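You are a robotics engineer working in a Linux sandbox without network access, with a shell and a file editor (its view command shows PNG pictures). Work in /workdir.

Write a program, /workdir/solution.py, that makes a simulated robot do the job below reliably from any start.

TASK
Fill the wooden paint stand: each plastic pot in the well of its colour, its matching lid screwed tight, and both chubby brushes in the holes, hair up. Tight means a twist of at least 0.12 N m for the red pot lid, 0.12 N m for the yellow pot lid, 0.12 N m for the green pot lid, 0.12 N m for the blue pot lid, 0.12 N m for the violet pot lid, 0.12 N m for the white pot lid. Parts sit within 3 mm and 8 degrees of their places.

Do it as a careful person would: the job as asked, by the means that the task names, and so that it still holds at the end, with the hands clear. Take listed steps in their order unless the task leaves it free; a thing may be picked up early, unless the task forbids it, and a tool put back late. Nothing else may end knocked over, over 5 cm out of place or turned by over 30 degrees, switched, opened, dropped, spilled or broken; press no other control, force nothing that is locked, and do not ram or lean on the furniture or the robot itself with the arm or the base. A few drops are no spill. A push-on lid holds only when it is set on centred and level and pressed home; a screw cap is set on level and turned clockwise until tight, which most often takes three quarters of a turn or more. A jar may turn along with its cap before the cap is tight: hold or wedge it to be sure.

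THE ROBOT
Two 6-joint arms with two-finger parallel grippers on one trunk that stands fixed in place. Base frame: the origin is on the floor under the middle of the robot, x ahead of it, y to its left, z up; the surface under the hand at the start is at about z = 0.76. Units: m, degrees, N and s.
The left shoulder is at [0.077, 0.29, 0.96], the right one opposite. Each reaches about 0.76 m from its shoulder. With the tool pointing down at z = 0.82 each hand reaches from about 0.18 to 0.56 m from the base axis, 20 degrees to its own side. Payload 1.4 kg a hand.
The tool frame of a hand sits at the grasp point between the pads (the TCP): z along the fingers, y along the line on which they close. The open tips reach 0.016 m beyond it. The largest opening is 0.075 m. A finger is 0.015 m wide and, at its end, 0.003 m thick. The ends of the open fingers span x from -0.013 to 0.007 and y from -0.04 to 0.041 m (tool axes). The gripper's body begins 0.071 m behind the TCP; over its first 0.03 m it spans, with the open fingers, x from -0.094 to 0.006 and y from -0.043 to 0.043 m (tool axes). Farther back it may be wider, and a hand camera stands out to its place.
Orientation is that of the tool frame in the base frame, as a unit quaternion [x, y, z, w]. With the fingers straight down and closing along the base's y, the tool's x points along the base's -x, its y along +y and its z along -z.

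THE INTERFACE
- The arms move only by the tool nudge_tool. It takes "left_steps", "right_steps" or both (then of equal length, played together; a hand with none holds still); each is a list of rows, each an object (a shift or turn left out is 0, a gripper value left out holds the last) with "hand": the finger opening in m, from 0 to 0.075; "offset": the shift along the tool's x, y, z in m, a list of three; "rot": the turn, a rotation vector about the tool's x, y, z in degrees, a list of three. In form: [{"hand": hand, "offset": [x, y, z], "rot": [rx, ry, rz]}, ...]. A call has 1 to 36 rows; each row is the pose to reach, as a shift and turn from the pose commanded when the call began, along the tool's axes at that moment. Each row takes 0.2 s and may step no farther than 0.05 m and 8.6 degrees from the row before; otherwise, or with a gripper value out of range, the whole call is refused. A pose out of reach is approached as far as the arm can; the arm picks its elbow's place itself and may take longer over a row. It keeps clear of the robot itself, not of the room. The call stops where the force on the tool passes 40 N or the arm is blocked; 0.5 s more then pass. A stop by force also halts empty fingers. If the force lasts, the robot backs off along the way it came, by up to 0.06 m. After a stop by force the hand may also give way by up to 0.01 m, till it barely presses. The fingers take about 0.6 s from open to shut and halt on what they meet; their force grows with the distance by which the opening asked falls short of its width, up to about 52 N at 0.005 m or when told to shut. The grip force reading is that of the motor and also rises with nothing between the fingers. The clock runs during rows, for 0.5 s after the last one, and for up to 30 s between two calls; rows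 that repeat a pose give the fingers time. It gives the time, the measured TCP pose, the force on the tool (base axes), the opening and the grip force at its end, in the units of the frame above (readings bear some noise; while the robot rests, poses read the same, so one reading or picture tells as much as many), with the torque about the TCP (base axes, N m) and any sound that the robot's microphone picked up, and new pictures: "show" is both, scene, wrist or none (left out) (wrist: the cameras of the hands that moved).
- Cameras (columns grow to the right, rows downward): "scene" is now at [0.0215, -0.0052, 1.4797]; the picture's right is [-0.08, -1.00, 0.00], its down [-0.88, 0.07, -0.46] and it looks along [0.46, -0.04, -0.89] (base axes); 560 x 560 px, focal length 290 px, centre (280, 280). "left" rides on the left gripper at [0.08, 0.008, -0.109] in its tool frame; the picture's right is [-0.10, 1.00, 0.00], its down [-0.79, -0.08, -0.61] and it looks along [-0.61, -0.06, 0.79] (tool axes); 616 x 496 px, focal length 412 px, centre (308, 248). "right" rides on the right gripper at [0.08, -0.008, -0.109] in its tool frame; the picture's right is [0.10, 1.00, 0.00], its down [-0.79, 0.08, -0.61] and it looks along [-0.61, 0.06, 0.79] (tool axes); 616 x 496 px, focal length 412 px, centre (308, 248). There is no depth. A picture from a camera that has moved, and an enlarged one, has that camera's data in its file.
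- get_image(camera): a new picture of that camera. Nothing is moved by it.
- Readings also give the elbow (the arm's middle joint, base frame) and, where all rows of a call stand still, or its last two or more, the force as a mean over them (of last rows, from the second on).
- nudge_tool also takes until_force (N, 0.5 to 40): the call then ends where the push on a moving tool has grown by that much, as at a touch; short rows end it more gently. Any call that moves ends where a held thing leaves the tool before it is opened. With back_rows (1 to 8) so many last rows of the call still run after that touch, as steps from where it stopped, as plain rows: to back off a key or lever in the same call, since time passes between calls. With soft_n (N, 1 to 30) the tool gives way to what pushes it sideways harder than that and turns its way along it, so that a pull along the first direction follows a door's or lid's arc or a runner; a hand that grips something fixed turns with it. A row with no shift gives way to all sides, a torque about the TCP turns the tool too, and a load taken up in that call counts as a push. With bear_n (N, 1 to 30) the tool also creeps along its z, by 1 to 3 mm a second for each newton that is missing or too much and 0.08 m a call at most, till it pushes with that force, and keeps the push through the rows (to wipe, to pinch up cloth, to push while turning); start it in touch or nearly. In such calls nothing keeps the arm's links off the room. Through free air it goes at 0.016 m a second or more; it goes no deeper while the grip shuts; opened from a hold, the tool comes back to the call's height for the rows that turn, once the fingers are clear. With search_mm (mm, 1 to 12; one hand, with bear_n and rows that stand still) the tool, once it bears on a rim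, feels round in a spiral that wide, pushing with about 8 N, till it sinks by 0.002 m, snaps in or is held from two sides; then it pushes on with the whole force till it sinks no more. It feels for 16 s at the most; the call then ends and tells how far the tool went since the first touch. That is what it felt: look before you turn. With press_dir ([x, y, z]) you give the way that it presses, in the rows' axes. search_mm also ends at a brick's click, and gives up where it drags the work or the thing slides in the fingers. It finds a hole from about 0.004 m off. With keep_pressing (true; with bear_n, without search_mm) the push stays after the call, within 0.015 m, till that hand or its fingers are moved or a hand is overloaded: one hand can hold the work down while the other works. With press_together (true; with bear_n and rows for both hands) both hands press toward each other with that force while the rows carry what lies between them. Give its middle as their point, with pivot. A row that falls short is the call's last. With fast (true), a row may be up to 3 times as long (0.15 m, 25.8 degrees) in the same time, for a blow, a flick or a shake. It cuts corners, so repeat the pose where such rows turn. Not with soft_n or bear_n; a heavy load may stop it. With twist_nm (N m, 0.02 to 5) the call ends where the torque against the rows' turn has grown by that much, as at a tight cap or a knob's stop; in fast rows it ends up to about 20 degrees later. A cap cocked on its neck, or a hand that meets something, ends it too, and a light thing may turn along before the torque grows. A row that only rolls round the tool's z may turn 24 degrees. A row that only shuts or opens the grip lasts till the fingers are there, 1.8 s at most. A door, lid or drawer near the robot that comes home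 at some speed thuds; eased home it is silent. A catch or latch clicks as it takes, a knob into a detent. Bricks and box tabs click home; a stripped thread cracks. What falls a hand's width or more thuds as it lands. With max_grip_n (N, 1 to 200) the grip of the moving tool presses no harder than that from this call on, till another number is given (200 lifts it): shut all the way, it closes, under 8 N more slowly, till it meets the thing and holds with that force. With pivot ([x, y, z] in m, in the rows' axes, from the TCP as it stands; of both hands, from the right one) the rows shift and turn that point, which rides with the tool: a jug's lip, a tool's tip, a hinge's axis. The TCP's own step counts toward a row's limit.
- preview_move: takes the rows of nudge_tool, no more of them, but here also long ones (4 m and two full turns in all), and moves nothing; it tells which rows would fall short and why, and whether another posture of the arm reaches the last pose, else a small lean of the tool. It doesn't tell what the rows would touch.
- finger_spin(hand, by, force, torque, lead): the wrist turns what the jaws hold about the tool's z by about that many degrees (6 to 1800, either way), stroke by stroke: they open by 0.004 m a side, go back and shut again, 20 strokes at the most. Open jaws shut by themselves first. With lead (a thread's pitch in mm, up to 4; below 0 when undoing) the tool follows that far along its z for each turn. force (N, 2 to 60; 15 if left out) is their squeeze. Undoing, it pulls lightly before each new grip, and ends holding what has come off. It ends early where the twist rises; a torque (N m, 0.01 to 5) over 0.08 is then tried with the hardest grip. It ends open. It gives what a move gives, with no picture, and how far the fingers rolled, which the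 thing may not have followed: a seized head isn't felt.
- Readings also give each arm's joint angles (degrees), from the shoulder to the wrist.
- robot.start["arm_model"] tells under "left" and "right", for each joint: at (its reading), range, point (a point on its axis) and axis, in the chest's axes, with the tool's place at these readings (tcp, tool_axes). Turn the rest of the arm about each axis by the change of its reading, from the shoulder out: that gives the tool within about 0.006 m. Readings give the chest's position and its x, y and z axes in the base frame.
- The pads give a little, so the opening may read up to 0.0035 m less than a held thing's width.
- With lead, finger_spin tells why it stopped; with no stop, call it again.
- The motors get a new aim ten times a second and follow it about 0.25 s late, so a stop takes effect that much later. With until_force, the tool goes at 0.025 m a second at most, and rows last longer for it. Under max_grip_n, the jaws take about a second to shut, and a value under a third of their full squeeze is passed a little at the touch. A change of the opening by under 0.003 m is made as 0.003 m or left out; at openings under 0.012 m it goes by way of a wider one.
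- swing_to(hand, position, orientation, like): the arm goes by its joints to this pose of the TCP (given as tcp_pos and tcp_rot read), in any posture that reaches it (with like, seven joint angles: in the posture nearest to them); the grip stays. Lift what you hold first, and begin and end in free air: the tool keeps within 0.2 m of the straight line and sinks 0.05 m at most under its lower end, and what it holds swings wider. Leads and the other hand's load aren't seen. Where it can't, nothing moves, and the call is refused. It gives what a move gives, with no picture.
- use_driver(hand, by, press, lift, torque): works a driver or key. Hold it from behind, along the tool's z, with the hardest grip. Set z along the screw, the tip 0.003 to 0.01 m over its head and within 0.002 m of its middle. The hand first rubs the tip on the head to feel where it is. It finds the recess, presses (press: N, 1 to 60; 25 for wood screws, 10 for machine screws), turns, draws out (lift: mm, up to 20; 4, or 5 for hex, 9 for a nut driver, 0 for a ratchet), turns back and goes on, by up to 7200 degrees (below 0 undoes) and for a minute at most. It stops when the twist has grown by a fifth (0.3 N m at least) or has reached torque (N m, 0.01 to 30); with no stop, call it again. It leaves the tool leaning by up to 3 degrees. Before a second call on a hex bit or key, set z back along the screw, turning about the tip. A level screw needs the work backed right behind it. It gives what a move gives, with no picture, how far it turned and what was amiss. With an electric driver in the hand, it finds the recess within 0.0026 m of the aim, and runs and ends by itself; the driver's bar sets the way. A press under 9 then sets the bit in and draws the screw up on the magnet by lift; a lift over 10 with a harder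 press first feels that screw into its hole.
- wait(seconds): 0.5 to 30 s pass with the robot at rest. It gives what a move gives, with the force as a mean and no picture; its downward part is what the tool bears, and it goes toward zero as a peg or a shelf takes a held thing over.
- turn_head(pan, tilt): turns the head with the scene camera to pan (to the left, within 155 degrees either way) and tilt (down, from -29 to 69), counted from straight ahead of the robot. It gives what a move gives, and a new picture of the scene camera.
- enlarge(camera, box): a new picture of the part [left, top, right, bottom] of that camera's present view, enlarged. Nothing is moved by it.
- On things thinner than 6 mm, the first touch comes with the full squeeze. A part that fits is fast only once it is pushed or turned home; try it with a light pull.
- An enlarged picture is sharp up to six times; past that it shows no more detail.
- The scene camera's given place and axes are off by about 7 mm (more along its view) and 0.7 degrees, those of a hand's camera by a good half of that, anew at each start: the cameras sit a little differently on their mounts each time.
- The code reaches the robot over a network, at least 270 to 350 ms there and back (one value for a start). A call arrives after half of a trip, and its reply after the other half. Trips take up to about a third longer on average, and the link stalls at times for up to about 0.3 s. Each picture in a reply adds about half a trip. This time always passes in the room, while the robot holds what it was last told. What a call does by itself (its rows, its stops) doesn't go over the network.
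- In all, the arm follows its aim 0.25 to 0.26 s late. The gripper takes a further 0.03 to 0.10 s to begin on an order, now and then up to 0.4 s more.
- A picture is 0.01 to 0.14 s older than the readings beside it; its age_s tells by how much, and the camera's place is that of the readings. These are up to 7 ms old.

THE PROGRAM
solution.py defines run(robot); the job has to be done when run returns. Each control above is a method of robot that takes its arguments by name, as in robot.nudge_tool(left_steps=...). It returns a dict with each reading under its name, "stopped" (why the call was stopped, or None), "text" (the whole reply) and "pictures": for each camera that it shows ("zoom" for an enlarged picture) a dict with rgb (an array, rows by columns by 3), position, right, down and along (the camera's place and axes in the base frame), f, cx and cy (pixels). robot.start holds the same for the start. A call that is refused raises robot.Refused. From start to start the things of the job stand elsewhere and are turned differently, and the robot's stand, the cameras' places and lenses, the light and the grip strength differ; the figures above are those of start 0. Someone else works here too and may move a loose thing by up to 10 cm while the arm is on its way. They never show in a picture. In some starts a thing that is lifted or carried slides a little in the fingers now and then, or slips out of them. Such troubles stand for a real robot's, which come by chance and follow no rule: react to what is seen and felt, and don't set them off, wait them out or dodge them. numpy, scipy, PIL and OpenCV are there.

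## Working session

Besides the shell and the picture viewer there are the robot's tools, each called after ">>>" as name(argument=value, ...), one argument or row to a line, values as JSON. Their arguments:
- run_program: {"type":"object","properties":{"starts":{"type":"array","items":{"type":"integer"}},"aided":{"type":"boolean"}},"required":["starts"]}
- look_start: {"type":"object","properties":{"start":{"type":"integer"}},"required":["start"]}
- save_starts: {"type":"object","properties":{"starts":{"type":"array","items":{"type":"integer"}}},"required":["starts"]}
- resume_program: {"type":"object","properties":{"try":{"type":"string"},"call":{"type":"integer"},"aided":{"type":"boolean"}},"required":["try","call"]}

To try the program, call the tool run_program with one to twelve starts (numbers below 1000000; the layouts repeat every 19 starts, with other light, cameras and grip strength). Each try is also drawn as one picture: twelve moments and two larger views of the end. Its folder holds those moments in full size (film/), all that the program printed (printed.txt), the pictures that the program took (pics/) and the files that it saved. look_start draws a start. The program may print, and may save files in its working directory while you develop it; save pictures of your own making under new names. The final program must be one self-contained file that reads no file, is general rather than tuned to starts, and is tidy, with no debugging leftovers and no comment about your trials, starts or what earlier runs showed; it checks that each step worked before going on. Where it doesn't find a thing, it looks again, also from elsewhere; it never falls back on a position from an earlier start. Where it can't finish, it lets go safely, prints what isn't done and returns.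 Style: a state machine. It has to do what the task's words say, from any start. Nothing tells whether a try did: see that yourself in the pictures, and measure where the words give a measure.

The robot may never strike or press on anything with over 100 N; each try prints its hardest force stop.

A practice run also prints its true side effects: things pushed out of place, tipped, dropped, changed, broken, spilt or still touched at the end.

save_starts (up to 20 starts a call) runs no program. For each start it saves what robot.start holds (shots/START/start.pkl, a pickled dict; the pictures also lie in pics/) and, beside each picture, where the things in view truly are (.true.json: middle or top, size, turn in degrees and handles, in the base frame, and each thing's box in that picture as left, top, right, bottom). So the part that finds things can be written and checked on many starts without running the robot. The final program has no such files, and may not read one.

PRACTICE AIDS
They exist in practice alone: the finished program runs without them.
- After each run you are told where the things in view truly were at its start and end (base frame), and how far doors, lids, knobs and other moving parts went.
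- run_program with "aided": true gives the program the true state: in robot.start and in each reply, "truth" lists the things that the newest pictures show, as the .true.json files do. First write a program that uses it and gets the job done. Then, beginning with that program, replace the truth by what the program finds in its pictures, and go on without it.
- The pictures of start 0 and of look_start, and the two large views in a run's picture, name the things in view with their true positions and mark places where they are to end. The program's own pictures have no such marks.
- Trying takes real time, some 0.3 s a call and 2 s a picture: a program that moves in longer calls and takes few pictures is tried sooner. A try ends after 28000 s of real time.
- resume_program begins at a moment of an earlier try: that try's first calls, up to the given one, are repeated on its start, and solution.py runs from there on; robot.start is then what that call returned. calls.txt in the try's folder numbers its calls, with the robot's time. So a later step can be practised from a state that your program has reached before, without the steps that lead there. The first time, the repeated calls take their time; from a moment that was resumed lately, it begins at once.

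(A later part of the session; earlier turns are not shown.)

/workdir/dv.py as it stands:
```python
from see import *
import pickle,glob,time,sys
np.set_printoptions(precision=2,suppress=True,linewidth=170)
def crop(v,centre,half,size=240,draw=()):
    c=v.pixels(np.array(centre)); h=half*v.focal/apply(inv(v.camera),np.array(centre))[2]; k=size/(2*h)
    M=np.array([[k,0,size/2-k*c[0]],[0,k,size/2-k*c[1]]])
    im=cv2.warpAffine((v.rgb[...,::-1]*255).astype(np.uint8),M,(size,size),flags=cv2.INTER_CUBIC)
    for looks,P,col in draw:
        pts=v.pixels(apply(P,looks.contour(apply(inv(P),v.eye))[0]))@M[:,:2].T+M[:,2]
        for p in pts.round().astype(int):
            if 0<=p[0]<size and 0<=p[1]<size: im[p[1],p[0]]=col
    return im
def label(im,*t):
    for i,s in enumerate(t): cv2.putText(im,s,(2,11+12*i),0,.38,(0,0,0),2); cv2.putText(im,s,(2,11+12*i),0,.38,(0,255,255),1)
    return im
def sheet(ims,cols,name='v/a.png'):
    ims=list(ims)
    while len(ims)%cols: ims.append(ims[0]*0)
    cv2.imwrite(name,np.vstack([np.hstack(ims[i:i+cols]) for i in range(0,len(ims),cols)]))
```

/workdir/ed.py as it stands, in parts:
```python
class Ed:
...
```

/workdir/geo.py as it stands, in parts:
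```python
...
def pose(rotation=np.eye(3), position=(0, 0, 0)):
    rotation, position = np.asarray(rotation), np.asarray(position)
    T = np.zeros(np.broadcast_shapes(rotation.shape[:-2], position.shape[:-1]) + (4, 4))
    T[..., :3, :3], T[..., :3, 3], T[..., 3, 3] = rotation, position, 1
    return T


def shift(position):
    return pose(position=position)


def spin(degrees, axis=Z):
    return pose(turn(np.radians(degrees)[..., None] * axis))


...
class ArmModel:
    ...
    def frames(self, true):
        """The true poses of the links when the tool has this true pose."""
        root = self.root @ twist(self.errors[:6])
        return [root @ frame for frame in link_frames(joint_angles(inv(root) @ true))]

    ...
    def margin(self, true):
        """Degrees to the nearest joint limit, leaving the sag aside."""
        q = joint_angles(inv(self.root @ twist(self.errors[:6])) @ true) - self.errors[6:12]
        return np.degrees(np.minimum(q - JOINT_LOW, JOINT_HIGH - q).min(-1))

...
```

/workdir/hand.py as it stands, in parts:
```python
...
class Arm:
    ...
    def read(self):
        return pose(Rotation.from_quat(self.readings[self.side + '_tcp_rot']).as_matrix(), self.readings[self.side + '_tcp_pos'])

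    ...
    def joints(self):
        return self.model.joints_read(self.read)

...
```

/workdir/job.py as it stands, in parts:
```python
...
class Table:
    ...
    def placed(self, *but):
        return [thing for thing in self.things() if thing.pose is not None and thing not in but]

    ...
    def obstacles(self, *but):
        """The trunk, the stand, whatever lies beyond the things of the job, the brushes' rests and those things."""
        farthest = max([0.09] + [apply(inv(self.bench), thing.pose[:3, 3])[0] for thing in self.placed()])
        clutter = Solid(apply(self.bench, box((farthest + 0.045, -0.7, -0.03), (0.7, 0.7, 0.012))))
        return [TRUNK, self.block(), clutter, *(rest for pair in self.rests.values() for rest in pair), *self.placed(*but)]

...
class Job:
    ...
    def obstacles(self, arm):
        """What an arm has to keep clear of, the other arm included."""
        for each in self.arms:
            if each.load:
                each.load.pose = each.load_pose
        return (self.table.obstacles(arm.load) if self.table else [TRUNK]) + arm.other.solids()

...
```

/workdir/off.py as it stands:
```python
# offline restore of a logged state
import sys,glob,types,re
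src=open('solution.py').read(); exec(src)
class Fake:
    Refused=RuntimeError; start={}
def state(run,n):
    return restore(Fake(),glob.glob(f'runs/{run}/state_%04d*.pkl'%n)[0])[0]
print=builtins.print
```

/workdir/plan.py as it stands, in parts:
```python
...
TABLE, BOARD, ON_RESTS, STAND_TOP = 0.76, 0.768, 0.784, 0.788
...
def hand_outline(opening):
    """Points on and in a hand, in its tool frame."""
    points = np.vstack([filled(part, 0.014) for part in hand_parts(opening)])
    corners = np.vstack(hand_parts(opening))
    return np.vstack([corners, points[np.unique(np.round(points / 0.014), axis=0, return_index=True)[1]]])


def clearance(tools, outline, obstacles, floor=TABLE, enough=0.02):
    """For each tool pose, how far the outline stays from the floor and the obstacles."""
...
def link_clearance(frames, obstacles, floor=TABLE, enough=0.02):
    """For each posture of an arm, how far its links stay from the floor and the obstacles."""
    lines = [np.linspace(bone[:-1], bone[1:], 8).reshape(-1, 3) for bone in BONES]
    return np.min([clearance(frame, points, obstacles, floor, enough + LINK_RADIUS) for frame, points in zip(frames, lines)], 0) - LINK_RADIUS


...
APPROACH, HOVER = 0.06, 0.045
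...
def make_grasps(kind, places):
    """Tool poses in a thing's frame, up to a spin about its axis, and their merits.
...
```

```bash
cd /workdir && cat > t74.py <<'EOF'
exec(open('off.py').read())
np.set_printoptions(precision=0,suppress=True,linewidth=170)
J=state('059_start156',1359); b=J.table.brushes[0]; J.table.rests.pop(b,None)
b.pose=shift([.6205,-.043,.766])@spin(72.)@spin(90.,Y)
ob=J.table.obstacles(b); out=hand_outline(b.opening)
for arm in J.arms:
  for h in (-.06,-.04,-.02,0,.04):
    g,m=make_grasps('brush',[(h,.012,0)])
    T=(b.pose@spin(np.array([0.,180,90,270,10,-10,170,190]))@g[:,None]).reshape(-1,4,4)
    fl=clearance(T,out,[],TABLE-.002); T=T[fl>0]; fl=fl[fl>0]
    mg=np.min([arm.model.margin(t) for t in (T,T@shift(-APPROACH*Z),shift(HOVER*Z)@T)],0)
    k=np.argsort(-mg)[:3]
    for i in k: print(arm.side,h,'z',T[i,:3,2]*100,'y',T[i,:3,1]*100,'margin %.0f floor %.1f'%(mg[i],fl[i]*1e3),[round(1e3*clearance(T[i][None],out,[o],0)[0]) for o in ob[1:3]],'%.0f'%(1e3*clearance(T[i][None],out,ob[3:],0)[0]),'link %.0f'%(1e3*link_clearance(arm.model.frames(T[i][None]),ob)[0]),np.degrees(arm.model.joints(T[i])))
EOF
OMP_NUM_THREADS=1 python3 t74.py
```

```text
left -0.06 z [  4.  12. -99.] y [-95.  31.   0.] margin -0 floor 3.3 [5, 20] 20 link 20 [ -36.   78.   27.   75.   -9. -110.]
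left -0.06 z [ 20.   7. -98.] y [-94.  30. -17.] margin -0 floor 0.4 [1, 20] 20 link 20 [ -37.   78.   27.   66.  -12. -111.]
left -0.06 z [  8.  25. -97.] y [-95.  31.   0.] margin -0 floor 2.6 [8, 20] 20 link 20 [ -38.   78.   27.   78.  -16. -113.]
left -0.04 z [ 12.  36. -92.] y [-95.  31.   0.] margin -0 floor 2.0 [1, 20] 20 link 20 [ -39.   78.   27.   81.  -23. -114.]
left -0.04 z [ 20.   7. -98.] y [-94.  30. -17.] margin -0 floor 0.4 [1, 20] 17 link 20 [ -36.   77.   27.   66.  -12. -109.]
left -0.04 z [  4.  12. -99.] y [-95.  31.   0.] margin -0 floor 3.3 [1, 20] 20 link 20 [ -35.   78.   27.   75.   -9. -109.]
left -0.02 z [ 12.  36. -92.] y [-95.  31.   0.] margin -0 floor 2.0 [4, 20] 20 link 20 [ -37.   78.   27.   80.  -23. -112.]
left -0.02 z [ 20.   7. -98.] y [-94.  30. -17.] margin -0 floor 0.4 [3, 20] 14 link 20 [ -34.   77.   27.   66.  -12. -108.]
left -0.02 z [  4.  12. -99.] y [-95.  31.   0.] margin -0 floor 3.3 [3, 17] 20 link 20 [ -33.   78.   27.   75.   -9. -107.]
left 0 z [ 12.  36. -92.] y [-95.  31.   0.] margin -0 floor 2.0 [5, 15] 20 link 20 [ -35.   78.   27.   80.  -23. -110.]
left 0 z [ 20.   7. -98.] y [-94.  30. -17.] margin -0 floor 0.4 [4, 18] 17 link 20 [ -32.   77.   27.   65.  -12. -106.]
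left 0 z [  4.  12. -99.] y [-95.  31.   0.] margin -0 floor 3.3 [9, 12] 20 link 20 [ -31.   77.   27.   75.   -9. -105.]
left 0.04 z [ 12.  36. -92.] y [-95.  31.   0.] margin -0 floor 2.0 [12, 6] 19 link 20 [ -32.   78.   27.   79.  -24. -107.]
left 0.04 z [ 15.  48. -87.] y [-95.  31.   0.] margin -0 floor 1.5 [11, 7] 20 link 20 [ -34.   78.   27.   81.  -31. -110.]
left 0.04 z [  4.  12. -99.] y [-95.  31.   0.] margin -0 floor 3.3 [14, 3] 18 link 20 [ -28.   77.   27.   75.   -9. -102.]
right -0.06 z [ 22.  67. -71.] y [-95.  31.   0.] margin 17 floor 0.9 [18, 20] 20 link 20 [ 12.  70.  48.  41. -38. -53.]
right -0.06 z [ 19.  58. -79.] y [-95.  31.   0.] margin 0 floor 1.2 [16, 20] 20 link 20 [ 14.  77.  32.  55. -31. -54.]
right -0.06 z [ 15.  48. -87.] y [-95.  31.   0.] margin 0 floor 1.5 [14, 20] 20 link 20 [ 16.  77.  28.  62. -24. -54.]
right -0.04 z [ 22.  67. -71.] y [-95.  31.   0.] margin 9 floor 0.9 [1, 20] 20 link 20 [ 14.  74.  41.  43. -37. -51.]
right -0.04 z [ 19.  58. -79.] y [-95.  31.   0.] margin 0 floor 1.2 [1, 20] 20 link 20 [ 16.  79.  28.  56. -30. -52.]
right -0.04 z [ 15.  48. -87.] y [-95.  31.   0.] margin 0 floor 1.5 [1, 20] 20 link 20 [ 17.  78.  28.  61. -24. -53.]
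right -0.02 z [ 22.  67. -71.] y [-95.  31.   0.] margin 0 floor 0.9 [3, 20] 20 link 20 [ 15.  79.  31.  47. -36. -49.]
right -0.02 z [ 19.  58. -79.] y [-95.  31.   0.] margin 0 floor 1.2 [4, 20] 20 link 20 [ 17.  79.  28.  55. -30. -50.]
right -0.02 z [ 15.  48. -87.] y [-95.  31.   0.] margin 0 floor 1.5 [4, 20] 20 link 20 [ 19.  78.  28.  61. -23. -51.]
right 0 z [ 22.  67. -71.] y [-95.  31.   0.] margin 0 floor 0.9 [-3, 20] 20 link 20 [ 17.  80.  28.  47. -35. -47.]
right 0 z [ 19.  58. -79.] y [-95.  31.   0.] margin 0 floor 1.2 [0, 19] 20 link 20 [ 19.  79.  28.  54. -29. -49.]
right 0 z [ 15.  48. -87.] y [-95.  31.   0.] margin 0 floor 1.5 [3, 17] 20 link 20 [ 21.  78.  28.  60. -23. -49.]
right 0.04 z [ 22.  67. -71.] y [-95.  31.   0.] margin 0 floor 0.9 [9, 10] 20 link 20 [ 20.  80.  28.  45. -34. -44.]
right 0.04 z [ 19.  58. -79.] y [-95.  31.   0.] margin 0 floor 1.2 [10, 9] 20 link 20 [ 22.  79.  28.  52. -28. -45.]
right 0.04 z [ 15.  48. -87.] y [-95.  31.   0.] margin 0 floor 1.5 [11, 7] 20 link 20 [ 23.  78.  28.  58. -22. -46.]
```

```bash
cd /workdir && cat > e14.py <<'EOF'
from ed import Ed
with Ed('plan.py') as e:
    e('''    'brush': make_grasps('brush', [(h, a, -20 * abs(a - 0.006) - 5 * abs(h))
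                                   for h in (-0.04, -0.02, 0, 0.042) for a in (0.006, 0.012)]),
''','''    'brush': make_grasps('brush', [(h, a, -20 * abs(a - 0.006) - 5 * abs(h))
                                   for h, a in [*product((-0.04, -0.02, 0, 0.042), (0.006, 0.012)), (-0.064, 0.012)]]),
''')
EOF
python3 e14.py && ./mk.sh "STOP=lambda J,n:sum(J.troubles.values())>12" "FORCE=24" && (OMP_NUM_THREADS=1 python3 dry.py 059_start158 056_start137 056_start139 056_start141 056_start145 > d1.txt 2>&1 & OMP_NUM_THREADS=1 python3 dry.py 059_start159 056_start138 056_start140 056_start146 056_start147 > d2.txt 2>&1; wait); cat d1.txt d2.txt | grep -v twirl; mkdir -p old/v12 && cp geo.py plan.py hand.py see.py job.py dbg.py old/v12/
```

```text
059_start158 done 8 {'pick_up': 20, 'set_down': 12, 'meet': 8} worst 30 89 s
056_start137 done 8 {'pick_up': 20, 'meet': 8, 'set_down': 12} worst 13 109 s
056_start139 done 8 {'pick_up': 20, 'set_down': 12, 'meet': 8} worst 30 81 s
056_start141 done 8 {'pick_up': 15, 'set_down': 7, 'meet': 6} worst 14 48 s
056_start145 done 8 {'pick_up': 19, 'set_down': 11, 'meet': 6} worst 12 64 s
059_start159 done 8 {'pick_up': 14, 'set_down': 6, 'meet': 6} worst 30 72 s
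056_start138 done 8 {'pick_up': 15, 'set_down': 7, 'meet': 7} worst 4 79 s
056_start140 done 8 {'pick_up': 14, 'set_down': 6, 'meet': 6} worst 30 80 s
056_start146 done 8 {'pick_up': 15, 'set_down': 7, 'meet': 6} worst 24 52 s
056_start147 done 8 {'pick_up': 14, 'set_down': 6, 'meet': 6} worst 28 45 s
```

>>> run_program(
  starts=[160,161,162,163,164,165,166,167,168,169,170,171],
  aided=true,
)

```text
start 160: the program ran to its end; ended at 2802 s after 1427 calls; force stops 0; side effects: none; picture: runs/060_start160/film.png
truly, at the start (base frame, m): yellow paint pot middle [0.448, 0.28, 0.787], turned 71.0 degrees; green paint pot middle [0.383, 0.314, 0.787], turned 67.0 degrees; blue paint pot middle [0.296, 0.208, 0.783], turned 78.0 degrees; violet paint pot middle [0.321, 0.339, 0.787], turned -113.0 degrees; white paint pot middle [0.476, 0.388, 0.787], turned 38.0 degrees; chubby paintbrush middle [0.404, 0.134, 0.784], turned -87.0 degrees; chubby paintbrush middle [0.371, -0.247, 0.784], turned -81.0 degrees; red pot lid middle [0.313, -0.317, 0.774], turned -54.0 degrees; yellow pot lid middle [0.47, -0.452, 0.774], turned 36.0 degrees; green pot lid middle [0.472, -0.274, 0.772], turned -76.0 degrees; blue pot lid middle [0.449, -0.364, 0.774], turned -84.0 degrees; violet pot lid middle [0.375, -0.397, 0.774], turned -11.0 degrees; white pot lid middle [0.311, -0.489, 0.772], turned -97.0 degrees; lid board middle [0.388, -0.357, 0.771], turned -81.0 degrees; paint stand middle [0.415, -0.05, 0.774], turned -90.0 degrees; paint pot board middle [0.397, 0.247, 0.771], turned -87.0 degrees
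truly, at the end (base frame, m): chubby paintbrush middle [0.455, -0.15, 0.845], turned -109.0 degrees; chubby paintbrush middle [0.385, -0.15, 0.845], turned -17.0 degrees; red pot lid middle [0.461, 0.037, 0.809], turned -27.0 degrees; yellow pot lid middle [0.39, 0.037, 0.809], turned 117.0 degrees; green pot lid middle [0.46, -0.029, 0.809], turned 4.0 degrees; blue pot lid middle [0.39, -0.029, 0.809], turned 36.0 degrees; violet pot lid middle [0.461, -0.093, 0.809], turned -65.0 degrees; white pot lid middle [0.389, -0.092, 0.809], turned -175.0 degrees; lid board middle [0.388, -0.355, 0.771], turned -81.0 degrees
trouble: the left hand, 0 mm open, does not hold the red pot
END #1427 t=2799 real=1741 done 8 troubles 1

start 161: the program ran to its end; ended at 2663 s after 1284 calls; force stops 0; side effects: none; picture: runs/060_start161/film.png
truly, at the start (base frame, m): red paint pot middle [0.487, 0.305, 0.787], turned 167.0 degrees; yellow paint pot middle [0.337, 0.406, 0.783], turned 170.0 degrees; green paint pot middle [0.361, 0.191, 0.787], turned 32.0 degrees; blue paint pot middle [0.46, 0.228, 0.787], turned 84.0 degrees; violet paint pot middle [0.355, 0.291, 0.787], turned 167.0 degrees; white paint pot middle [0.481, 0.393, 0.787], turned -98.0 degrees; chubby paintbrush middle [0.435, 0.147, 0.784], turned -85.0 degrees; chubby paintbrush middle [0.459, -0.266, 0.784], turned -97.0 degrees; red pot lid middle [0.339, -0.429, 0.771], turned 95.0 degrees; yellow pot lid middle [0.483, -0.391, 0.774], turned 11.0 degrees; green pot lid middle [0.537, -0.425, 0.772], turned 83.0 degrees; blue pot lid middle [0.429, -0.337, 0.774], turned -11.0 degrees; violet pot lid middle [0.351, -0.339, 0.771], turned 96.0 degrees; white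 pot lid middle [0.53, -0.494, 0.771], turned -39.0 degrees; paint pot board middle [0.425, 0.26, 0.771], turned -85.0 degrees; paint stand middle [0.465, -0.05, 0.774], turned -90.0 degrees
truly, at the end (base frame, m): chubby paintbrush middle [0.505, -0.15, 0.845], turned -74.0 degrees; chubby paintbrush middle [0.435, -0.15, 0.845], turned -41.0 degrees; red pot lid middle [0.511, 0.037, 0.809], turned 29.0 degrees; yellow pot lid middle [0.44, 0.037, 0.809], turned 80.0 degrees; green pot lid middle [0.51, -0.028, 0.809], turned 64.0 degrees; blue pot lid middle [0.439, -0.027, 0.809], turned -110.0 degrees; violet pot lid middle [0.51, -0.092, 0.809], turned 7.0 degrees; white pot lid middle [0.439, -0.093, 0.809], turned 123.0 degrees; lid board middle [0.445, -0.376, 0.771], turned -97.0 degrees
truly, parts that move: spare paint drawer slides from 0 (shut) to 320 (open) mm: 0 at the start, 0 to 0 on the way, 0 at the end; pen drawer slides from 0 (shut) to 320 (open) mm: 0 at the start, 0 to 0 on the way, 0 at the end
END #1284 t=2659 real=1618 done 8 troubles 0

start 162: the program ran to its end; ended at 3222 s after 1575 calls; force stops 0; side effects: none; picture: runs/060_start162/film.png
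truly, at the start (base frame, m): red paint pot middle [0.553, 0.326, 0.778], turned -86.0 degrees; yellow paint pot middle [0.348, 0.341, 0.787], turned -112.0 degrees; green paint pot middle [0.393, 0.421, 0.787], turned 129.0 degrees; blue paint pot middle [0.465, 0.332, 0.787], turned -55.0 degrees; violet paint pot middle [0.492, 0.266, 0.787], turned -6.0 degrees; white paint pot middle [0.455, 0.447, 0.783], turned -110.0 degrees; chubby paintbrush middle [0.428, 0.18, 0.784], turned -91.0 degrees; chubby paintbrush middle [0.43, -0.183, 0.784], turned -82.0 degrees; red pot lid middle [0.349, -0.239, 0.774], turned 65.0 degrees; yellow pot lid middle [0.528, -0.393, 0.774], turned 40.0 degrees; green pot lid middle [0.49, -0.315, 0.774], turned -82.0 degrees; blue pot lid middle [0.374, -0.327, 0.774], turned -91.0 degrees; white pot lid middle [0.364, -0.395, 0.773], turned 48.0 degrees; paint stand middle [0.465, 0.0, 0.774], turned -90.0 degrees; lid board middle [0.445, -0.293, 0.771], turned -82.0 degrees; paint pot board middle [0.431, 0.293, 0.771], turned -92.0 degrees
truly, at the end (base frame, m): green paint pot middle [0.511, 0.022, 0.794], turned -31.0 degrees; violet paint pot middle [0.511, -0.044, 0.794], turned -29.0 degrees; chubby paintbrush middle [0.435, -0.1, 0.845], turned -117.0 degrees; chubby paintbrush middle [0.505, -0.1, 0.845], turned 163.0 degrees; red pot lid middle [0.511, 0.086, 0.809], turned 156.0 degrees; yellow pot lid middle [0.439, 0.086, 0.809], turned -61.0 degrees; green pot lid middle [0.511, 0.022, 0.809], turned 57.0 degrees; blue pot lid middle [0.439, 0.022, 0.809], turned -153.0 degrees; violet pot lid middle [0.511, -0.044, 0.809], turned 65.0 degrees; white pot lid middle [0.439, -0.043, 0.809], turned -19.0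 degrees; paint pot board middle [0.431, 0.293, 0.771], turned -92.0 degrees
truly, parts that move: pen drawer slides from 0 (shut) to 320 (open) mm: 0 at the start, 0 to 0 on the way, 0 at the end; spare paint drawer slides from 0 (shut) to 320 (open) mm: 0 at the start, 0 to 0 on the way, 0 at the end
trouble: the red pot is not seen where it should be
trouble: the red pot is not seen where it should be
trouble: not found: red pot
END #1575 t=3218 real=1949 done 8 troubles 5

start 163: the program ran to its end; ended at 3237 s after 1678 calls; force stops 0; side effects: none; picture: runs/060_start163/film.png
truly, at the start (base frame, m): red paint pot middle [0.43, 0.5, 0.787], turned 111.0 degrees; yellow paint pot middle [0.333, 0.472, 0.787], turned 168.0 degrees; green paint pot middle [0.251, 0.334, 0.787], turned -138.0 degrees; blue paint pot middle [0.354, 0.328, 0.787], turned -69.0 degrees; violet paint pot middle [0.27, 0.484, 0.787], turned -163.0 degrees; white paint pot middle [0.277, 0.398, 0.787], turned -73.0 degrees; chubby paintbrush middle [0.333, 0.259, 0.784], turned -95.0 degrees; chubby paintbrush middle [0.316, -0.163, 0.784], turned -85.0 degrees; red pot lid middle [0.297, -0.29, 0.774], turned -108.0 degrees; yellow pot lid middle [0.413, -0.396, 0.774], turned -67.0 degrees; green pot lid middle [0.326, -0.365, 0.774], turned -3.0 degrees; blue pot lid middle [0.349, -0.217, 0.774], turned 108.0 degrees; violet pot lid middle [0.414, -0.214, 0.773], turned -17.0 degrees; white pot lid middle [0.241, -0.386, 0.773], turned -3.0 degrees; paint pot board middle [0.343, 0.372, 0.771], turned -95.0 degrees; lid board middle [0.326, -0.273, 0.771], turned -85.0 degrees
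truly, at the end (base frame, m): chubby paintbrush middle [0.405, -0.05, 0.845], turned -119.0 degrees; chubby paintbrush middle [0.335, -0.05, 0.845], turned 1.0 degrees; red pot lid middle [0.411, 0.137, 0.809], turned -134.0 degrees; yellow pot lid middle [0.34, 0.137, 0.809], turned 90.0 degrees; green pot lid middle [0.41, 0.071, 0.809], turned 101.0 degrees; blue pot lid middle [0.339, 0.071, 0.809], turned 1.0 degrees; violet pot lid middle [0.41, 0.007, 0.809], turned 135.0 degrees; white pot lid middle [0.339, 0.007, 0.809], turned -118.0 degrees; paint pot board middle [0.343, 0.372, 0.771], turned -95.0 degrees; lid board middle [0.326, -0.273, 0.771], turned -85.0 degrees; sponge middle [0.53, -0.51, 0.776]
trouble: the right hand, 0 mm open, does not hold the red lid
trouble: the left arm stopped in row 13 (left hand): the held thing left the tool; the commanded pose is now t
END #1678 t=3234 real=1957 done 8 troubles 2

start 164: the program ran to its end; ended at 3346 s after 1696 calls; force stops 0; side effects: none; picture: runs/060_start164/film.png
truly, at the start (base frame, m): red paint pot middle [0.361, 0.485, 0.787], turned -75.0 degrees; yellow paint pot middle [0.346, 0.311, 0.787], turned -25.0 degrees; green paint pot middle [0.411, 0.292, 0.787], turned 95.0 degrees; blue paint pot middle [0.541, 0.34, 0.783], turned -12.0 degrees; violet paint pot middle [0.33, 0.406, 0.783], turned -19.0 degrees; white paint pot middle [0.51, 0.424, 0.787], turned 50.0 degrees; chubby paintbrush middle [0.435, 0.237, 0.784], turned -90.0 degrees; chubby paintbrush middle [0.428, -0.137, 0.784], turned -91.0 degrees; red pot lid middle [0.527, -0.186, 0.771], turned -14.0 degrees; yellow pot lid middle [0.333, -0.234, 0.773], turned 61.0 degrees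; green pot lid middle [0.453, -0.32, 0.774], turned -135.0 degrees; blue pot lid middle [0.37, -0.392, 0.772], turned -170.0 degrees; violet pot lid middle [0.426, -0.202, 0.774], turned 149.0 degrees; white pot lid middle [0.357, -0.328, 0.774], turned 85.0 degrees; paint pot board middle [0.435, 0.35, 0.771], turned -90.0 degrees; lid board middle [0.426, -0.248, 0.771], turned -91.0 degrees
truly, at the end (base frame, m): white paint pot middle [0.44, 0.007, 0.794], turned -160.0 degrees; chubby paintbrush middle [0.505, -0.05, 0.845], turned -103.0 degrees; chubby paintbrush middle [0.436, -0.05, 0.845], turned -31.0 degrees; red pot lid middle [0.51, 0.137, 0.809], turned 74.0 degrees; yellow pot lid middle [0.44, 0.137, 0.809], turned 114.0 degrees; green pot lid middle [0.51, 0.071, 0.809], turned 16.0 degrees; blue pot lid middle [0.44, 0.071, 0.809], turned 6.0 degrees; violet pot lid middle [0.511, 0.007, 0.809], turned 24.0 degrees; white pot lid middle [0.44, 0.007, 0.809], turned 163.0 degrees; paint pot board middle [0.435, 0.35, 0.771], turned -90.0 degrees
truly, parts that move: spare paint drawer slides from 0 (shut) to 320 (open) mm: 0 at the start, 0 to 0 on the way, 0 at the end; pen drawer slides from 0 (shut) to 320 (open) mm: 0 at the start, 0 to 0 on the way, 0 at the end
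trouble: the left arm fell short
trouble: the left arm finds no free way
END #1696 t=3344 real=2030 done 8 troubles 2

start 165: the program ran to its end; ended at 3499 s after 2029 calls; force stops 0; side effects: none; picture: runs/060_start165/film.png
truly, at the start (base frame, m): red paint pot middle [0.496, 0.281, 0.787], turned 68.0 degrees; yellow paint pot middle [0.379, 0.307, 0.787], turned -141.0 degrees; green paint pot middle [0.455, 0.149, 0.787], turned 150.0 degrees; blue paint pot middle [0.517, 0.15, 0.787], turned 52.0 degrees; violet paint pot middle [0.376, 0.233, 0.787], turned -103.0 degrees; white paint pot middle [0.373, 0.177, 0.787], turned 104.0 degrees; chubby paintbrush middle [0.443, 0.096, 0.784], turned -90.0 degrees; chubby paintbrush middle [0.425, -0.282, 0.784], turned -87.0 degrees; red pot lid middle [0.363, -0.346, 0.774], turned 172.0 degrees; yellow pot lid middle [0.452, -0.512, 0.774], turned 118.0 degrees; green pot lid middle [0.336, -0.486, 0.771], turned 145.0 degrees; blue pot lid middle [0.472, -0.426, 0.774], turned -7.0 degrees; white pot lid middle [0.413, -0.443, 0.774], turned 82.0 degrees; paint stand middle [0.465, -0.1, 0.774], turned -90.0 degrees; lid board middle [0.432, -0.393, 0.771], turned -87.0 degrees; paint pot board middle [0.443, 0.209, 0.771], turned -90.0 degrees
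truly, at the end (base frame, m): red paint pot middle [0.511, -0.013, 0.794], turned -153.0 degrees; yellow paint pot middle [0.44, -0.013, 0.794], turned -130.0 degrees; green paint pot middle [0.509, -0.078, 0.794], turned -96.0 degrees; blue paint pot middle [0.44, -0.079, 0.794], turned 128.0 degrees; violet paint pot middle [0.51, -0.142, 0.794], turned -156.0 degrees; white paint pot middle [0.439, -0.143, 0.794], turned -69.0 degrees; chubby paintbrush middle [0.505, -0.2, 0.845], turned -77.0 degrees; chubby paintbrush middle [0.435, -0.2, 0.845], turned -49.0 degrees; red pot lid middle [0.511, -0.013, 0.809], turned -140.0 degrees; yellow pot lid middle [0.44, -0.013, 0.809], turned 58.0 degrees; green pot lid middle [0.509, -0.078, 0.809], turned -167.0 degrees; blue pot lid middle [0.44, -0.079, 0.809], turned -56.0 degrees; violet pot lid middle [0.51, -0.142, 0.809], turned -90.0 degrees; white pot lid middle [0.439, -0.143, 0.809], turned 168.0 degrees; lid board middle [0.432, -0.391, 0.771], turned -87.0 degrees
truly, parts that move: spare paint drawer slides from 0 (shut) to 320 (open) mm: 0 at the start, 0 to 0 on the way, 0 at the end; pen drawer slides from 0 (shut) to 320 (open) mm: 0 at the start, 0 to 0 on the way, 0 at the end
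trouble: the left arm finds no free way
trouble: the left arm stopped in row 17 (left hand): the held thing left the tool; the commanded pose is now t
END #2029 t=3496 real=2210 done 8 troubles 2

start 166: the program ran to its end; ended at 3086 s after 1631 calls; force stops 0; side effects: none; picture: runs/060_start166/film.png
truly, at the start (base frame, m): red paint pot middle [0.392, 0.192, 0.787], turned -98.0 degrees; yellow paint pot middle [0.339, 0.375, 0.787], turned -11.0 degrees; green paint pot middle [0.336, 0.212, 0.787], turned -107.0 degrees; blue paint pot middle [0.449, 0.188, 0.787], turned -152.0 degrees; violet paint pot middle [0.311, 0.297, 0.787], turned -25.0 degrees; white paint pot middle [0.473, 0.354, 0.787], turned -159.0 degrees; chubby paintbrush middle [0.366, 0.139, 0.784], turned -100.0 degrees; chubby paintbrush middle [0.379, -0.238, 0.784], turned -86.0 degrees; red pot lid middle [0.341, -0.305, 0.774], turned -86.0 degrees; yellow pot lid middle [0.409, -0.439, 0.774], turned -173.0 degrees; green pot lid middle [0.461, -0.299, 0.774], turned 102.0 degrees; blue pot lid middle [0.346, -0.379, 0.774], turned -86.0 degrees; violet pot lid middle [0.479, -0.483, 0.771], turned 134.0 degrees; white pot lid middle [0.326, -0.484, 0.774], turned 37.0 degrees; paint stand middle [0.415, -0.05, 0.774], turned -90.0 degrees; lid board middle [0.386, -0.349, 0.771], turned -86.0 degrees
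truly, at the end (base frame, m): chubby paintbrush middle [0.456, -0.15, 0.845], turned -43.0 degrees; chubby paintbrush middle [0.386, -0.151, 0.845], turned 35.0 degrees; red pot lid middle [0.46, 0.038, 0.809], turned -36.0 degrees; yellow pot lid middle [0.389, 0.038, 0.809], turned 100.0 degrees; green pot lid middle [0.46, -0.028, 0.809], turned -43.0 degrees; blue pot lid middle [0.389, -0.029, 0.809], turned 116.0 degrees; violet pot lid middle [0.461, -0.094, 0.809], turned -17.0 degrees; white pot lid middle [0.389, -0.093, 0.809], turned -65.0 degrees; lid board middle [0.386, -0.349, 0.771], turned -87.0 degrees
truly, parts that move: spare paint drawer slides from 0 (shut) to 320 (open) mm: 0 at the start, 0 to 0 on the way, 0 at the end
trouble: the chubby brush does not go into its hole
END #1631 t=3084 real=1901 done 8 troubles 1

start 167: the program ran to its end; ended at 2755 s after 1372 calls; force stops 0; side effects: none; picture: runs/060_start167/film.png
truly, at the start (base frame, m): red paint pot middle [0.506, 0.349, 0.778], turned -94.0 degrees; yellow paint pot middle [0.309, 0.389, 0.787], turned -21.0 degrees; green paint pot middle [0.3, 0.192, 0.787], turned 53.0 degrees; blue paint pot middle [0.318, 0.266, 0.787], turned -29.0 degrees; violet paint pot middle [0.393, 0.286, 0.787], turned 160.0 degrees; white paint pot middle [0.41, 0.402, 0.784], turned -133.0 degrees; chubby paintbrush middle [0.385, 0.137, 0.784], turned -90.0 degrees; chubby paintbrush middle [0.39, -0.229, 0.784], turned -87.0 degrees; red pot lid middle [0.358, -0.314, 0.774], turned 9.0 degrees; yellow pot lid middle [0.472, -0.444, 0.774], turned 174.0 degrees; green pot lid middle [0.471, -0.379, 0.774], turned 106.0 degrees; blue pot lid middle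 [0.315, -0.384, 0.774], turned 156.0 degrees; violet pot lid middle [0.297, -0.284, 0.772], turned 109.0 degrees; white pot lid middle [0.363, -0.466, 0.774], turned 86.0 degrees; paint stand middle [0.415, -0.05, 0.774], turned -90.0 degrees; paint pot board middle [0.385, 0.25, 0.771], turned -90.0 degrees
truly, at the end (base frame, m): chubby paintbrush middle [0.385, -0.15, 0.845], turned -124.0 degrees; chubby paintbrush middle [0.455, -0.15, 0.845], turned -31.0 degrees; red pot lid middle [0.459, 0.037, 0.809], turned 96.0 degrees; yellow pot lid middle [0.388, 0.038, 0.809], turned -91.0 degrees; green pot lid middle [0.46, -0.027, 0.809], turned -177.0 degrees; blue pot lid middle [0.389, -0.027, 0.809], turned 55.0 degrees; violet pot lid middle [0.46, -0.092, 0.809], turned 109.0 degrees; white pot lid middle [0.389, -0.093, 0.809], turned 154.0 degrees; lid board middle [0.395, -0.341, 0.771], turned -87.0 degrees
END #1372 t=2752 real=1679 done 8 troubles 0

start 168: the program ran to its end; ended at 2968 s after 1462 calls; force stops 0; side effects: none; picture: runs/060_start168/film.png
truly, at the start (base frame, m): red paint pot middle [0.359, 0.461, 0.783], turned -101.0 degrees; yellow paint pot middle [0.409, 0.54, 0.783], turned -72.0 degrees; green paint pot middle [0.501, 0.398, 0.787], turned -147.0 degrees; blue paint pot middle [0.533, 0.338, 0.787], turned -166.0 degrees; violet paint pot middle [0.342, 0.384, 0.778], turned -96.0 degrees; white paint pot middle [0.474, 0.524, 0.787], turned -175.0 degrees; chubby paintbrush middle [0.462, 0.273, 0.784], turned -90.0 degrees; chubby paintbrush middle [0.44, -0.128, 0.784], turned -90.0 degrees; red pot lid middle [0.387, -0.183, 0.774], turned -128.0 degrees; yellow pot lid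 middle [0.532, -0.33, 0.773], turned 49.0 degrees; green pot lid middle [0.386, -0.247, 0.774], turned -95.0 degrees; blue pot lid middle [0.339, -0.343, 0.771], turned -56.0 degrees; violet pot lid middle [0.493, -0.259, 0.774], turned -141.0 degrees; white pot lid middle [0.359, -0.086, 0.771], turned 92.0 degrees; paint pot board middle [0.462, 0.386, 0.771], turned -90.0 degrees; paint stand middle [0.465, 0.1, 0.774], turned -90.0 degrees
truly, at the end (base frame, m): blue paint pot middle [0.44, 0.122, 0.794], turned -173.0 degrees; violet paint pot middle [0.51, 0.057, 0.794], turned -37.0 degrees; white paint pot middle [0.439, 0.057, 0.794], turned -146.0 degrees; chubby paintbrush middle [0.505, 0.001, 0.845], turned -109.0 degrees; chubby paintbrush middle [0.435, 0.0, 0.845], turned -20.0 degrees; red pot lid middle [0.51, 0.186, 0.809], turned 44.0 degrees; yellow pot lid middle [0.439, 0.186, 0.809], turned -68.0 degrees; green pot lid middle [0.51, 0.122, 0.809], turned 107.0 degrees; blue pot lid middle [0.44, 0.122, 0.809], turned 175.0 degrees; violet pot lid middle [0.51, 0.057, 0.809], turned 49.0 degrees; white pot lid middle [0.439, 0.057, 0.809], turned 25.0 degrees; paint pot board middle [0.462, 0.386, 0.771], turned -90.0 degrees
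truly, parts that move: pen drawer slides from 0 (shut) to 320 (open) mm: 0 at the start, 0 to 0 on the way, 0 at the end; spare paint drawer slides from 0 (shut) to 320 (open) mm: 0 at the start, 0 to 0 on the way, 0 at the end
END #1462 t=2965 real=1756 done 8 troubles 0

start 169: the program ran to its end; ended at 2890 s after 1625 calls; force stops 0; side effects: none; picture: runs/060_start169/film.png
truly, at the start (base frame, m): red paint pot middle [0.45, 0.269, 0.787], turned -104.0 degrees; yellow paint pot middle [0.35, 0.405, 0.787], turned -43.0 degrees; green paint pot middle [0.356, 0.266, 0.787], turned -86.0 degrees; blue paint pot middle [0.433, 0.447, 0.787], turned -113.0 degrees; violet paint pot middle [0.281, 0.315, 0.783], turned -23.0 degrees; white paint pot middle [0.35, 0.341, 0.787], turned 49.0 degrees; chubby paintbrush middle [0.41, 0.209, 0.784], turned -79.0 degrees; chubby paintbrush middle [0.384, -0.192, 0.784], turned -90.0 degrees; red pot lid middle [0.342, -0.257, 0.774], turned -90.0 degrees; yellow pot lid middle [0.297, -0.437, 0.771], turned -157.0 degrees; green pot lid middle [0.481, -0.27, 0.772], turned 60.0 degrees; blue pot lid middle [0.342, -0.331, 0.774], turned -90.0 degrees; violet pot lid middle [0.404, -0.243, 0.774], turned -137.0 degrees; white pot lid middle [0.41, -0.328, 0.774], turned 31.0 degrees; paint pot board middle [0.388, 0.32, 0.771], turned -79.0 degrees; paint stand middle [0.415, 0.0, 0.774], turned -90.0 degrees
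truly, at the end (base frame, m): red paint pot middle [0.46, 0.086, 0.794], turned -142.0 degrees; yellow paint pot middle [0.389, 0.088, 0.794], turned -75.0 degrees; green paint pot middle [0.461, 0.022, 0.794], turned 55.0 degrees; blue paint pot middle [0.39, 0.022, 0.794], turned -135.0 degrees; violet paint pot middle [0.46, -0.043, 0.794], turned -157.0 degrees; white paint pot middle [0.389, -0.043, 0.794], turned 34.0 degrees; chubby paintbrush middle [0.455, -0.1, 0.845], turned -120.0 degrees; chubby paintbrush middle [0.385, -0.1, 0.845], turned -16.0 degrees; red pot lid middle [0.46, 0.086, 0.809], turned 140.0 degrees; yellow pot lid middle [0.389, 0.088, 0.809], turned 149.0 degrees; green pot lid middle [0.461, 0.022, 0.809], turned 131.0 degrees; blue pot lid middle [0.39, 0.022, 0.809], turned 158.0 degrees; violet pot lid middle [0.46, -0.043, 0.809], turned 77.0 degrees; white pot lid middle [0.389, -0.043, 0.809], turned -55.0 degrees; paint pot board middle [0.388, 0.32, 0.771], turned -78.0 degrees; lid board middle [0.384, -0.304, 0.771], turned -90.0 degrees
trouble: the violet pot is not seen where it should be
END #1625 t=2887 real=1787 done 8 troubles 1

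start 170: the program ran to its end; ended at 3386 s after 1628 calls; force stops 0; side effects: none; picture: runs/060_start170/film.png
truly, at the start (base frame, m): red paint pot middle [0.587, 0.187, 0.779], turned 91.0 degrees; yellow paint pot middle [0.421, 0.398, 0.784], turned -72.0 degrees; green paint pot middle [0.436, 0.225, 0.787], turned -67.0 degrees; blue paint pot middle [0.557, 0.27, 0.787], turned -127.0 degrees; violet paint pot middle [0.426, 0.316, 0.787], turned 91.0 degrees; white paint pot middle [0.531, 0.396, 0.783], turned -68.0 degrees; chubby paintbrush middle [0.462, 0.131, 0.784], turned -92.0 degrees; chubby paintbrush middle [0.46, -0.225, 0.784], turned -92.0 degrees; red pot lid middle [0.479, -0.359, 0.774], turned -145.0 degrees; yellow pot lid middle [0.472, -0.435, 0.774], turned -37.0 degrees; green pot lid middle [0.554, -0.435, 0.771], turned -117.0 degrees; blue pot lid middle [0.553, -0.343, 0.772], turned -14.0 degrees; violet pot lid middle [0.386, -0.419, 0.774], turned 160.0 degrees; white pot lid middle [0.392, -0.481, 0.772], turned 169.0 degrees; paint pot board middle [0.467, 0.244, 0.771], turned -92.0 degrees; lid board middle [0.457, -0.335, 0.771], turned -92.0 degrees
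truly, at the end (base frame, m): blue paint pot middle [0.489, -0.027, 0.794], turned -96.0 degrees; violet paint pot middle [0.56, -0.093, 0.794], turned 60.0 degrees; white paint pot middle [0.489, -0.092, 0.794], turned 57.0 degrees; chubby paintbrush middle [0.555, -0.15, 0.845], turned -107.0 degrees; chubby paintbrush middle [0.486, -0.15, 0.845], turned -21.0 degrees; red pot lid middle [0.56, 0.037, 0.809], turned 119.0 degrees; yellow pot lid middle [0.49, 0.036, 0.809], turned -119.0 degrees; green pot lid middle [0.56, -0.028, 0.809], turned -147.0 degrees; blue pot lid middle [0.489, -0.027, 0.809], turned -28.0 degrees; violet pot lid middle [0.56, -0.093, 0.809], turned 29.0 degrees; white pot lid middle [0.489, -0.092, 0.809], turned -92.0 degrees
truly, parts that move: spare paint drawer slides from 0 (shut) to 320 (open) mm: 0 at the start, 0 to 0 on the way, 0 at the end; pen drawer slides from 0 (shut) to 320 (open) mm: 0 at the start, 0 to 0 on the way, 0 at the end
trouble: the left arm finds no free way
trouble: no grip on the red jar suits its place
trouble: the right hand, 0 mm open, does not hold the violet lid
END #1628 t=3383 real=2027 done 8 troubles 3

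start 171: the program ran to its end; ended at 3445 s after 1857 calls; force stops 0; side effects: none; picture: runs/060_start171/film.png
truly, at the start (base frame, m): red paint pot middle [0.444, 0.357, 0.787], turned 78.0 degrees; yellow paint pot middle [0.299, 0.411, 0.778], turned -172.0 degrees; green paint pot middle [0.281, 0.196, 0.783], turned -61.0 degrees; blue paint pot middle [0.451, 0.202, 0.787], turned 30.0 degrees; violet paint pot middle [0.378, 0.202, 0.787], turned 129.0 degrees; white paint pot middle [0.381, 0.393, 0.783], turned 105.0 degrees; chubby paintbrush middle [0.386, 0.127, 0.784], turned -90.0 degrees; chubby paintbrush middle [0.383, -0.238, 0.784], turned -89.0 degrees; red pot lid middle [0.472, -0.318, 0.774], turned -3.0 degrees; yellow pot lid middle [0.413, -0.477, 0.774], turned -79.0 degrees; green pot lid middle [0.392, -0.396, 0.774], turned -107.0 degrees; blue pot lid middle [0.414, -0.3, 0.774], turned -133.0 degrees; violet pot lid middle [0.482, -0.417, 0.772], turned 2.0 degrees; white pot lid middle [0.295, -0.483, 0.771], turned 77.0 degrees; paint stand middle [0.415, -0.05, 0.774], turned -90.0 degrees; lid board middle [0.384, -0.349, 0.771], turned -89.0 degrees
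truly, at the end (base frame, m): chubby paintbrush middle [0.455, -0.15, 0.845], turned -110.0 degrees; chubby paintbrush middle [0.386, -0.15, 0.845], turned -9.0 degrees; red pot lid middle [0.461, 0.037, 0.809], turned -34.0 degrees; yellow pot lid middle [0.283, 0.012, 0.794], turned -120.0 degrees; green pot lid middle [0.46, -0.027, 0.809], turned -178.0 degrees; blue pot lid middle [0.39, -0.028, 0.809], turned 26.0 degrees; violet pot lid middle [0.461, -0.094, 0.809], turned -133.0 degrees; white pot lid middle [0.389, -0.092, 0.809], turned -46.0 degrees; lid board middle [0.384, -0.348, 0.771], turned -89.0 degrees
truly, parts that move: spare paint drawer slides from 0 (shut) to 320 (open) mm: 0 at the start, 0 to 0 on the way, 0 at the end
trouble: no hand can get at the yellow pot
trouble: not found: yellow pot
trouble: the hands cannot meet at the yellow jar
trouble: the hands cannot meet at the yellow jar
trouble: the hands cannot meet at the yellow jar
END #1857 t=3442 real=2188 done 7 troubles 10
```

```bash
cd /workdir; grep -v INSPECT runs/060_start171/log.txt | grep -n "" | sed -n '/stage_pot yellow/,$p' | cut -c1-200 | awk '/plant_brush/{p=1} /stage_pot yellow/{p=0} /stage_pot (blue|white)/{p=1} !p' | head -170
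```

```text
120:#824 stage_pot yellow t=1456 real=960
121:  #829 rest yellow pot 1  [299.6 419.3 782.1] m0.83 err [1.6 4.2 4.1] tilt 89/90
122:  #832 rest yellow pot 2  [299.3 417.6 781.1] m0.83 err [1.3 2.5 3.1] tilt 89/90
123:  #839 take left yellow pot grip [-5.9 -0.  11.9] lean -128/0.0 w 34.6
124:  #842 held left yellow pot 1  moved [-1.6  0.2  1.7] 0.9 deg m0.76 err [-0.4  3.6  2.6] tilt 89/90
125:  #843 SAYS nudge_tool stopped in row 22 (left hand): the held thing left the tool; the commanded pose is now the measured one
126:trouble: the left arm stopped in row 22 (left hand): the held thing left the tool; the commanded pose is now the measured one
127:#843 recover yellow t=1504 real=988
128:#845 survey yellow t=1508 real=990
129:  lost []
130:#849 stage_pot yellow t=1514 real=1003
131:trouble: no hand can get at the yellow pot
132:#849 recover yellow t=1514 real=1005
133:#849 survey yellow t=1514 real=1005
134:  lost []
135:#852 stage_pot yellow t=1514 real=1017
136:trouble: no hand can get at the yellow pot
137:#852 recover yellow t=1514 real=1021
138:#852 survey yellow t=1514 real=1022
139:  lost ['yellow pot']
264:#1619 stage_pot yellow t=2937 real=1879
265:  #1623 rest yellow pot 1  [366.4 212.4 789.5] m0.88 err [0.4 0.3 3.5] tilt 90/90
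266:  #1626 rest yellow pot 2  [364.4 212.7 788. ] m0.83 err [-1.7  0.6  2. ] tilt 90/90
267:  #1633 take left yellow pot grip [-6.8  0.  11.7] lean -120/0.0 w 34.3
268:  #1636 held left yellow pot 1  moved [-1.2  0.1  1.4] 0.6 deg m0.79 err [0.2 1.7 1. ] tilt 90/91
269:  #1643 held left yellow pot 1  moved [-1.3  0.9 -1.6] 0.5 deg m0.88 err [-0.6  1.3  0.8] tilt 61/60
270:  #1647 held left yellow pot 2  moved [-0.   0.3 -0.1] 1.2 deg m0.84 err [-1.9  0.8 -0.6] tilt 61/60
271:  #1654 take right yellow pot grip [-1.4 -0.   4.7] lean -22/0.0 w 34.6
272:  #1654 met at [-59.5  29.4 870. ] axis [ 0.7 -0.5  0.5]
273:  #1660 held right yellow pot 1  moved [-4.  -0.2  6.4] 2.4 deg m0.53 err [ 0.8  7.1 -4.2] tilt 60/61
274:  #1664 held right yellow pot 2  moved [ 1.  -0.9  1.8] 1.5 deg m0.65 err [-2.4  1.9 -0.3] tilt 60/61
275:  #1664 held right yellow pot 1  moved [ 1.6  0.7 -1.7] 1.6 deg m0.70 err [-3.1  0.7  1.7] tilt 61/61
276:  #1669 held right yellow pot 1  moved [ 0.5 -0.4 -0.3] 0.1 deg m0.70 err [-3.3 -0.2  2.2] tilt 0/1
277:  #1675 down right [279. -36. 779.]
278:#1675 set_lid yellow t=3077 real=1966
279:  #1680 rest yellow lid 1  [ 408.3 -479.1  775.8] m0.96 err [-3.8 -5.2  1.8] tilt 0/0
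280:  #1683 rest yellow lid 2  [ 408.6 -480.   775.6] m0.91 err [-3.4 -6.1  1.6] tilt 0/0
281:  #1690 take right yellow lid grip [-0.6 -0.  12.8] lean 0/0.0 w 35.9
282:  #1693 held right yellow lid 1  moved [-1.2 -0.3 -0.1] 1.6 deg m0.94 err [-4.4 -5.7  2.1] tilt 2/0
283:  #1697 held right yellow lid 1  moved [ 0.2 -0.  -0.3] 1.1 deg m0.87 err [-1.2 -0.3 -0.1] tilt 1/1
284:  #1699 rest yellow pot 1  [279.9 -34.6 781.1] m0.85 err [-1.1 -0.7  2.1] tilt 0/0
285:  #1714 INSERT right yellow lid True h -0.9 [ 0.   0.5 -0.9] tilt 0.2 grip [-1.5 -0.4 12.3] lean -3/0.1 w 35.9 lands 10 beside [0. 0.]
286:#1716 screw_lid yellow t=3150 real=2013
287:  #1750 HANGS True 0.90
288:  #1752 held right yellow jar 1  moved [ 0.6 -0.4  0. ] 0.5 deg m0.86 err [-2.1  0.6  2. ] tilt 2/1
289:#1752 tighten_lid yellow t=3218 real=2048
290:trouble: the hands cannot meet at the yellow jar
291:#1752 recover yellow t=3218 real=2049
292:#1752 survey yellow t=3218 real=2049
293:  lost []
294:#1757 stage_pot yellow t=3230 real=2061
295:  #1761 held right yellow jar 1  moved [0. 0. 0.] 0.1 deg m0.88 err [-1.9 -0.3  1.1] tilt 0/1
296:  #1767 down right [279. -36. 779.]
297:#1767 screw_lid yellow t=3256 real=2076
298:  #1801 HANGS True 0.88
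299:  #1803 held right yellow jar 1  moved [ 0.3 -0.3 -0. ] 1.2 deg m0.78 err [-1.9 -0.5 -0. ] tilt 2/2
300:#1803 tighten_lid yellow t=3323 real=2112
301:trouble: the hands cannot meet at the yellow jar
302:#1803 recover yellow t=3323 real=2112
303:#1803 survey yellow t=3323 real=2112
304:  lost []
305:#1808 stage_pot yellow t=3335 real=2122
306:  #1812 held right yellow jar 1  moved [ 0.  0. -0.] 0.0 deg m0.82 err [-1.6  0.1 -1.7] tilt 0/0
307:  #1818 down right [279. -36. 779.]
308:#1818 screw_lid yellow t=3361 real=2137
309:  #1840 HANGS True 0.92
310:  #1842 held right yellow jar 1  moved [-0.3 -0.5  1.4] 1.6 deg m0.79 err [-3.  -0.  -0.3] tilt 2/2
311:#1842 tighten_lid yellow t=3400 real=2159
312:trouble: the hands cannot meet at the yellow jar
313:#1842 recover yellow t=3400 real=2160
314:#1842 survey yellow t=3400 real=2160
315:  lost []
316:#1847 put_aside  t=3412 real=2171
317:#1852 survey  t=3432 real=2179
318:  lost []
319:not done: yellow
320:glides 106 [2.4 4.  5.1 7.1]
321:END #1857 t=3442 real=2188 done 7 troubles 10
```

```bash
cd /workdir && sed -n '/^#852 survey/,/stage_pot blue/p' runs/060_start171/log.txt | grep -v INSPECT | cut -c1-200; grep -n "^#.*\(seek\|stage_pot\|plant_brush\)" runs/060_start171/log.txt | tail -12; python3 rv.py 060_start171 846-870; cat > t75.py <<'EOF'
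exec(open('off.py').read())
np.set_printoptions(precision=1,suppress=True,linewidth=170)
J=state('060_start171',849); b=J.table.paints['yellow'][0]; print(b.pose[:3,3]*1e3,b.pose[:3,2])
for t in J.table.placed(): print(t,t.pose[:3,3]*1e3)
EOF
python3 t75.py
```

```text
#852 survey yellow t=1514 real=1022
  lost ['yellow pot']
#855 stage_pot blue t=1514 real=1038
88:#594 stage_pot violet t=1054 real=739
129:#824 stage_pot yellow t=1456 real=960
142:#849 stage_pot yellow t=1514 real=1003
150:#852 stage_pot yellow t=1514 real=1017
158:#855 stage_pot blue t=1514 real=1038
210:#1204 stage_pot white t=2086 real=1388
255:#1451 seek yellow t=2530 real=1644
265:#1490 plant_brush chubby brush t=2616 real=1700
289:#1554 plant_brush chubby brush t=2773 real=1788
315:#1619 stage_pot yellow t=2937 real=1879
352:#1757 stage_pot yellow t=3230 real=2061
370:#1808 stage_pot yellow t=3335 real=2122Traceback (most recent call last):
  File "/workdir/t75.py", line 3, in <module>
    J=state('060_start171',849); b=J.table.paints['yellow'][0]; print(b.pose[:3,3]*1e3,b.pose[:3,2])
                                                                      ~~~~~~^^^^^^
TypeError: 'NoneType' object is not subscriptable
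```

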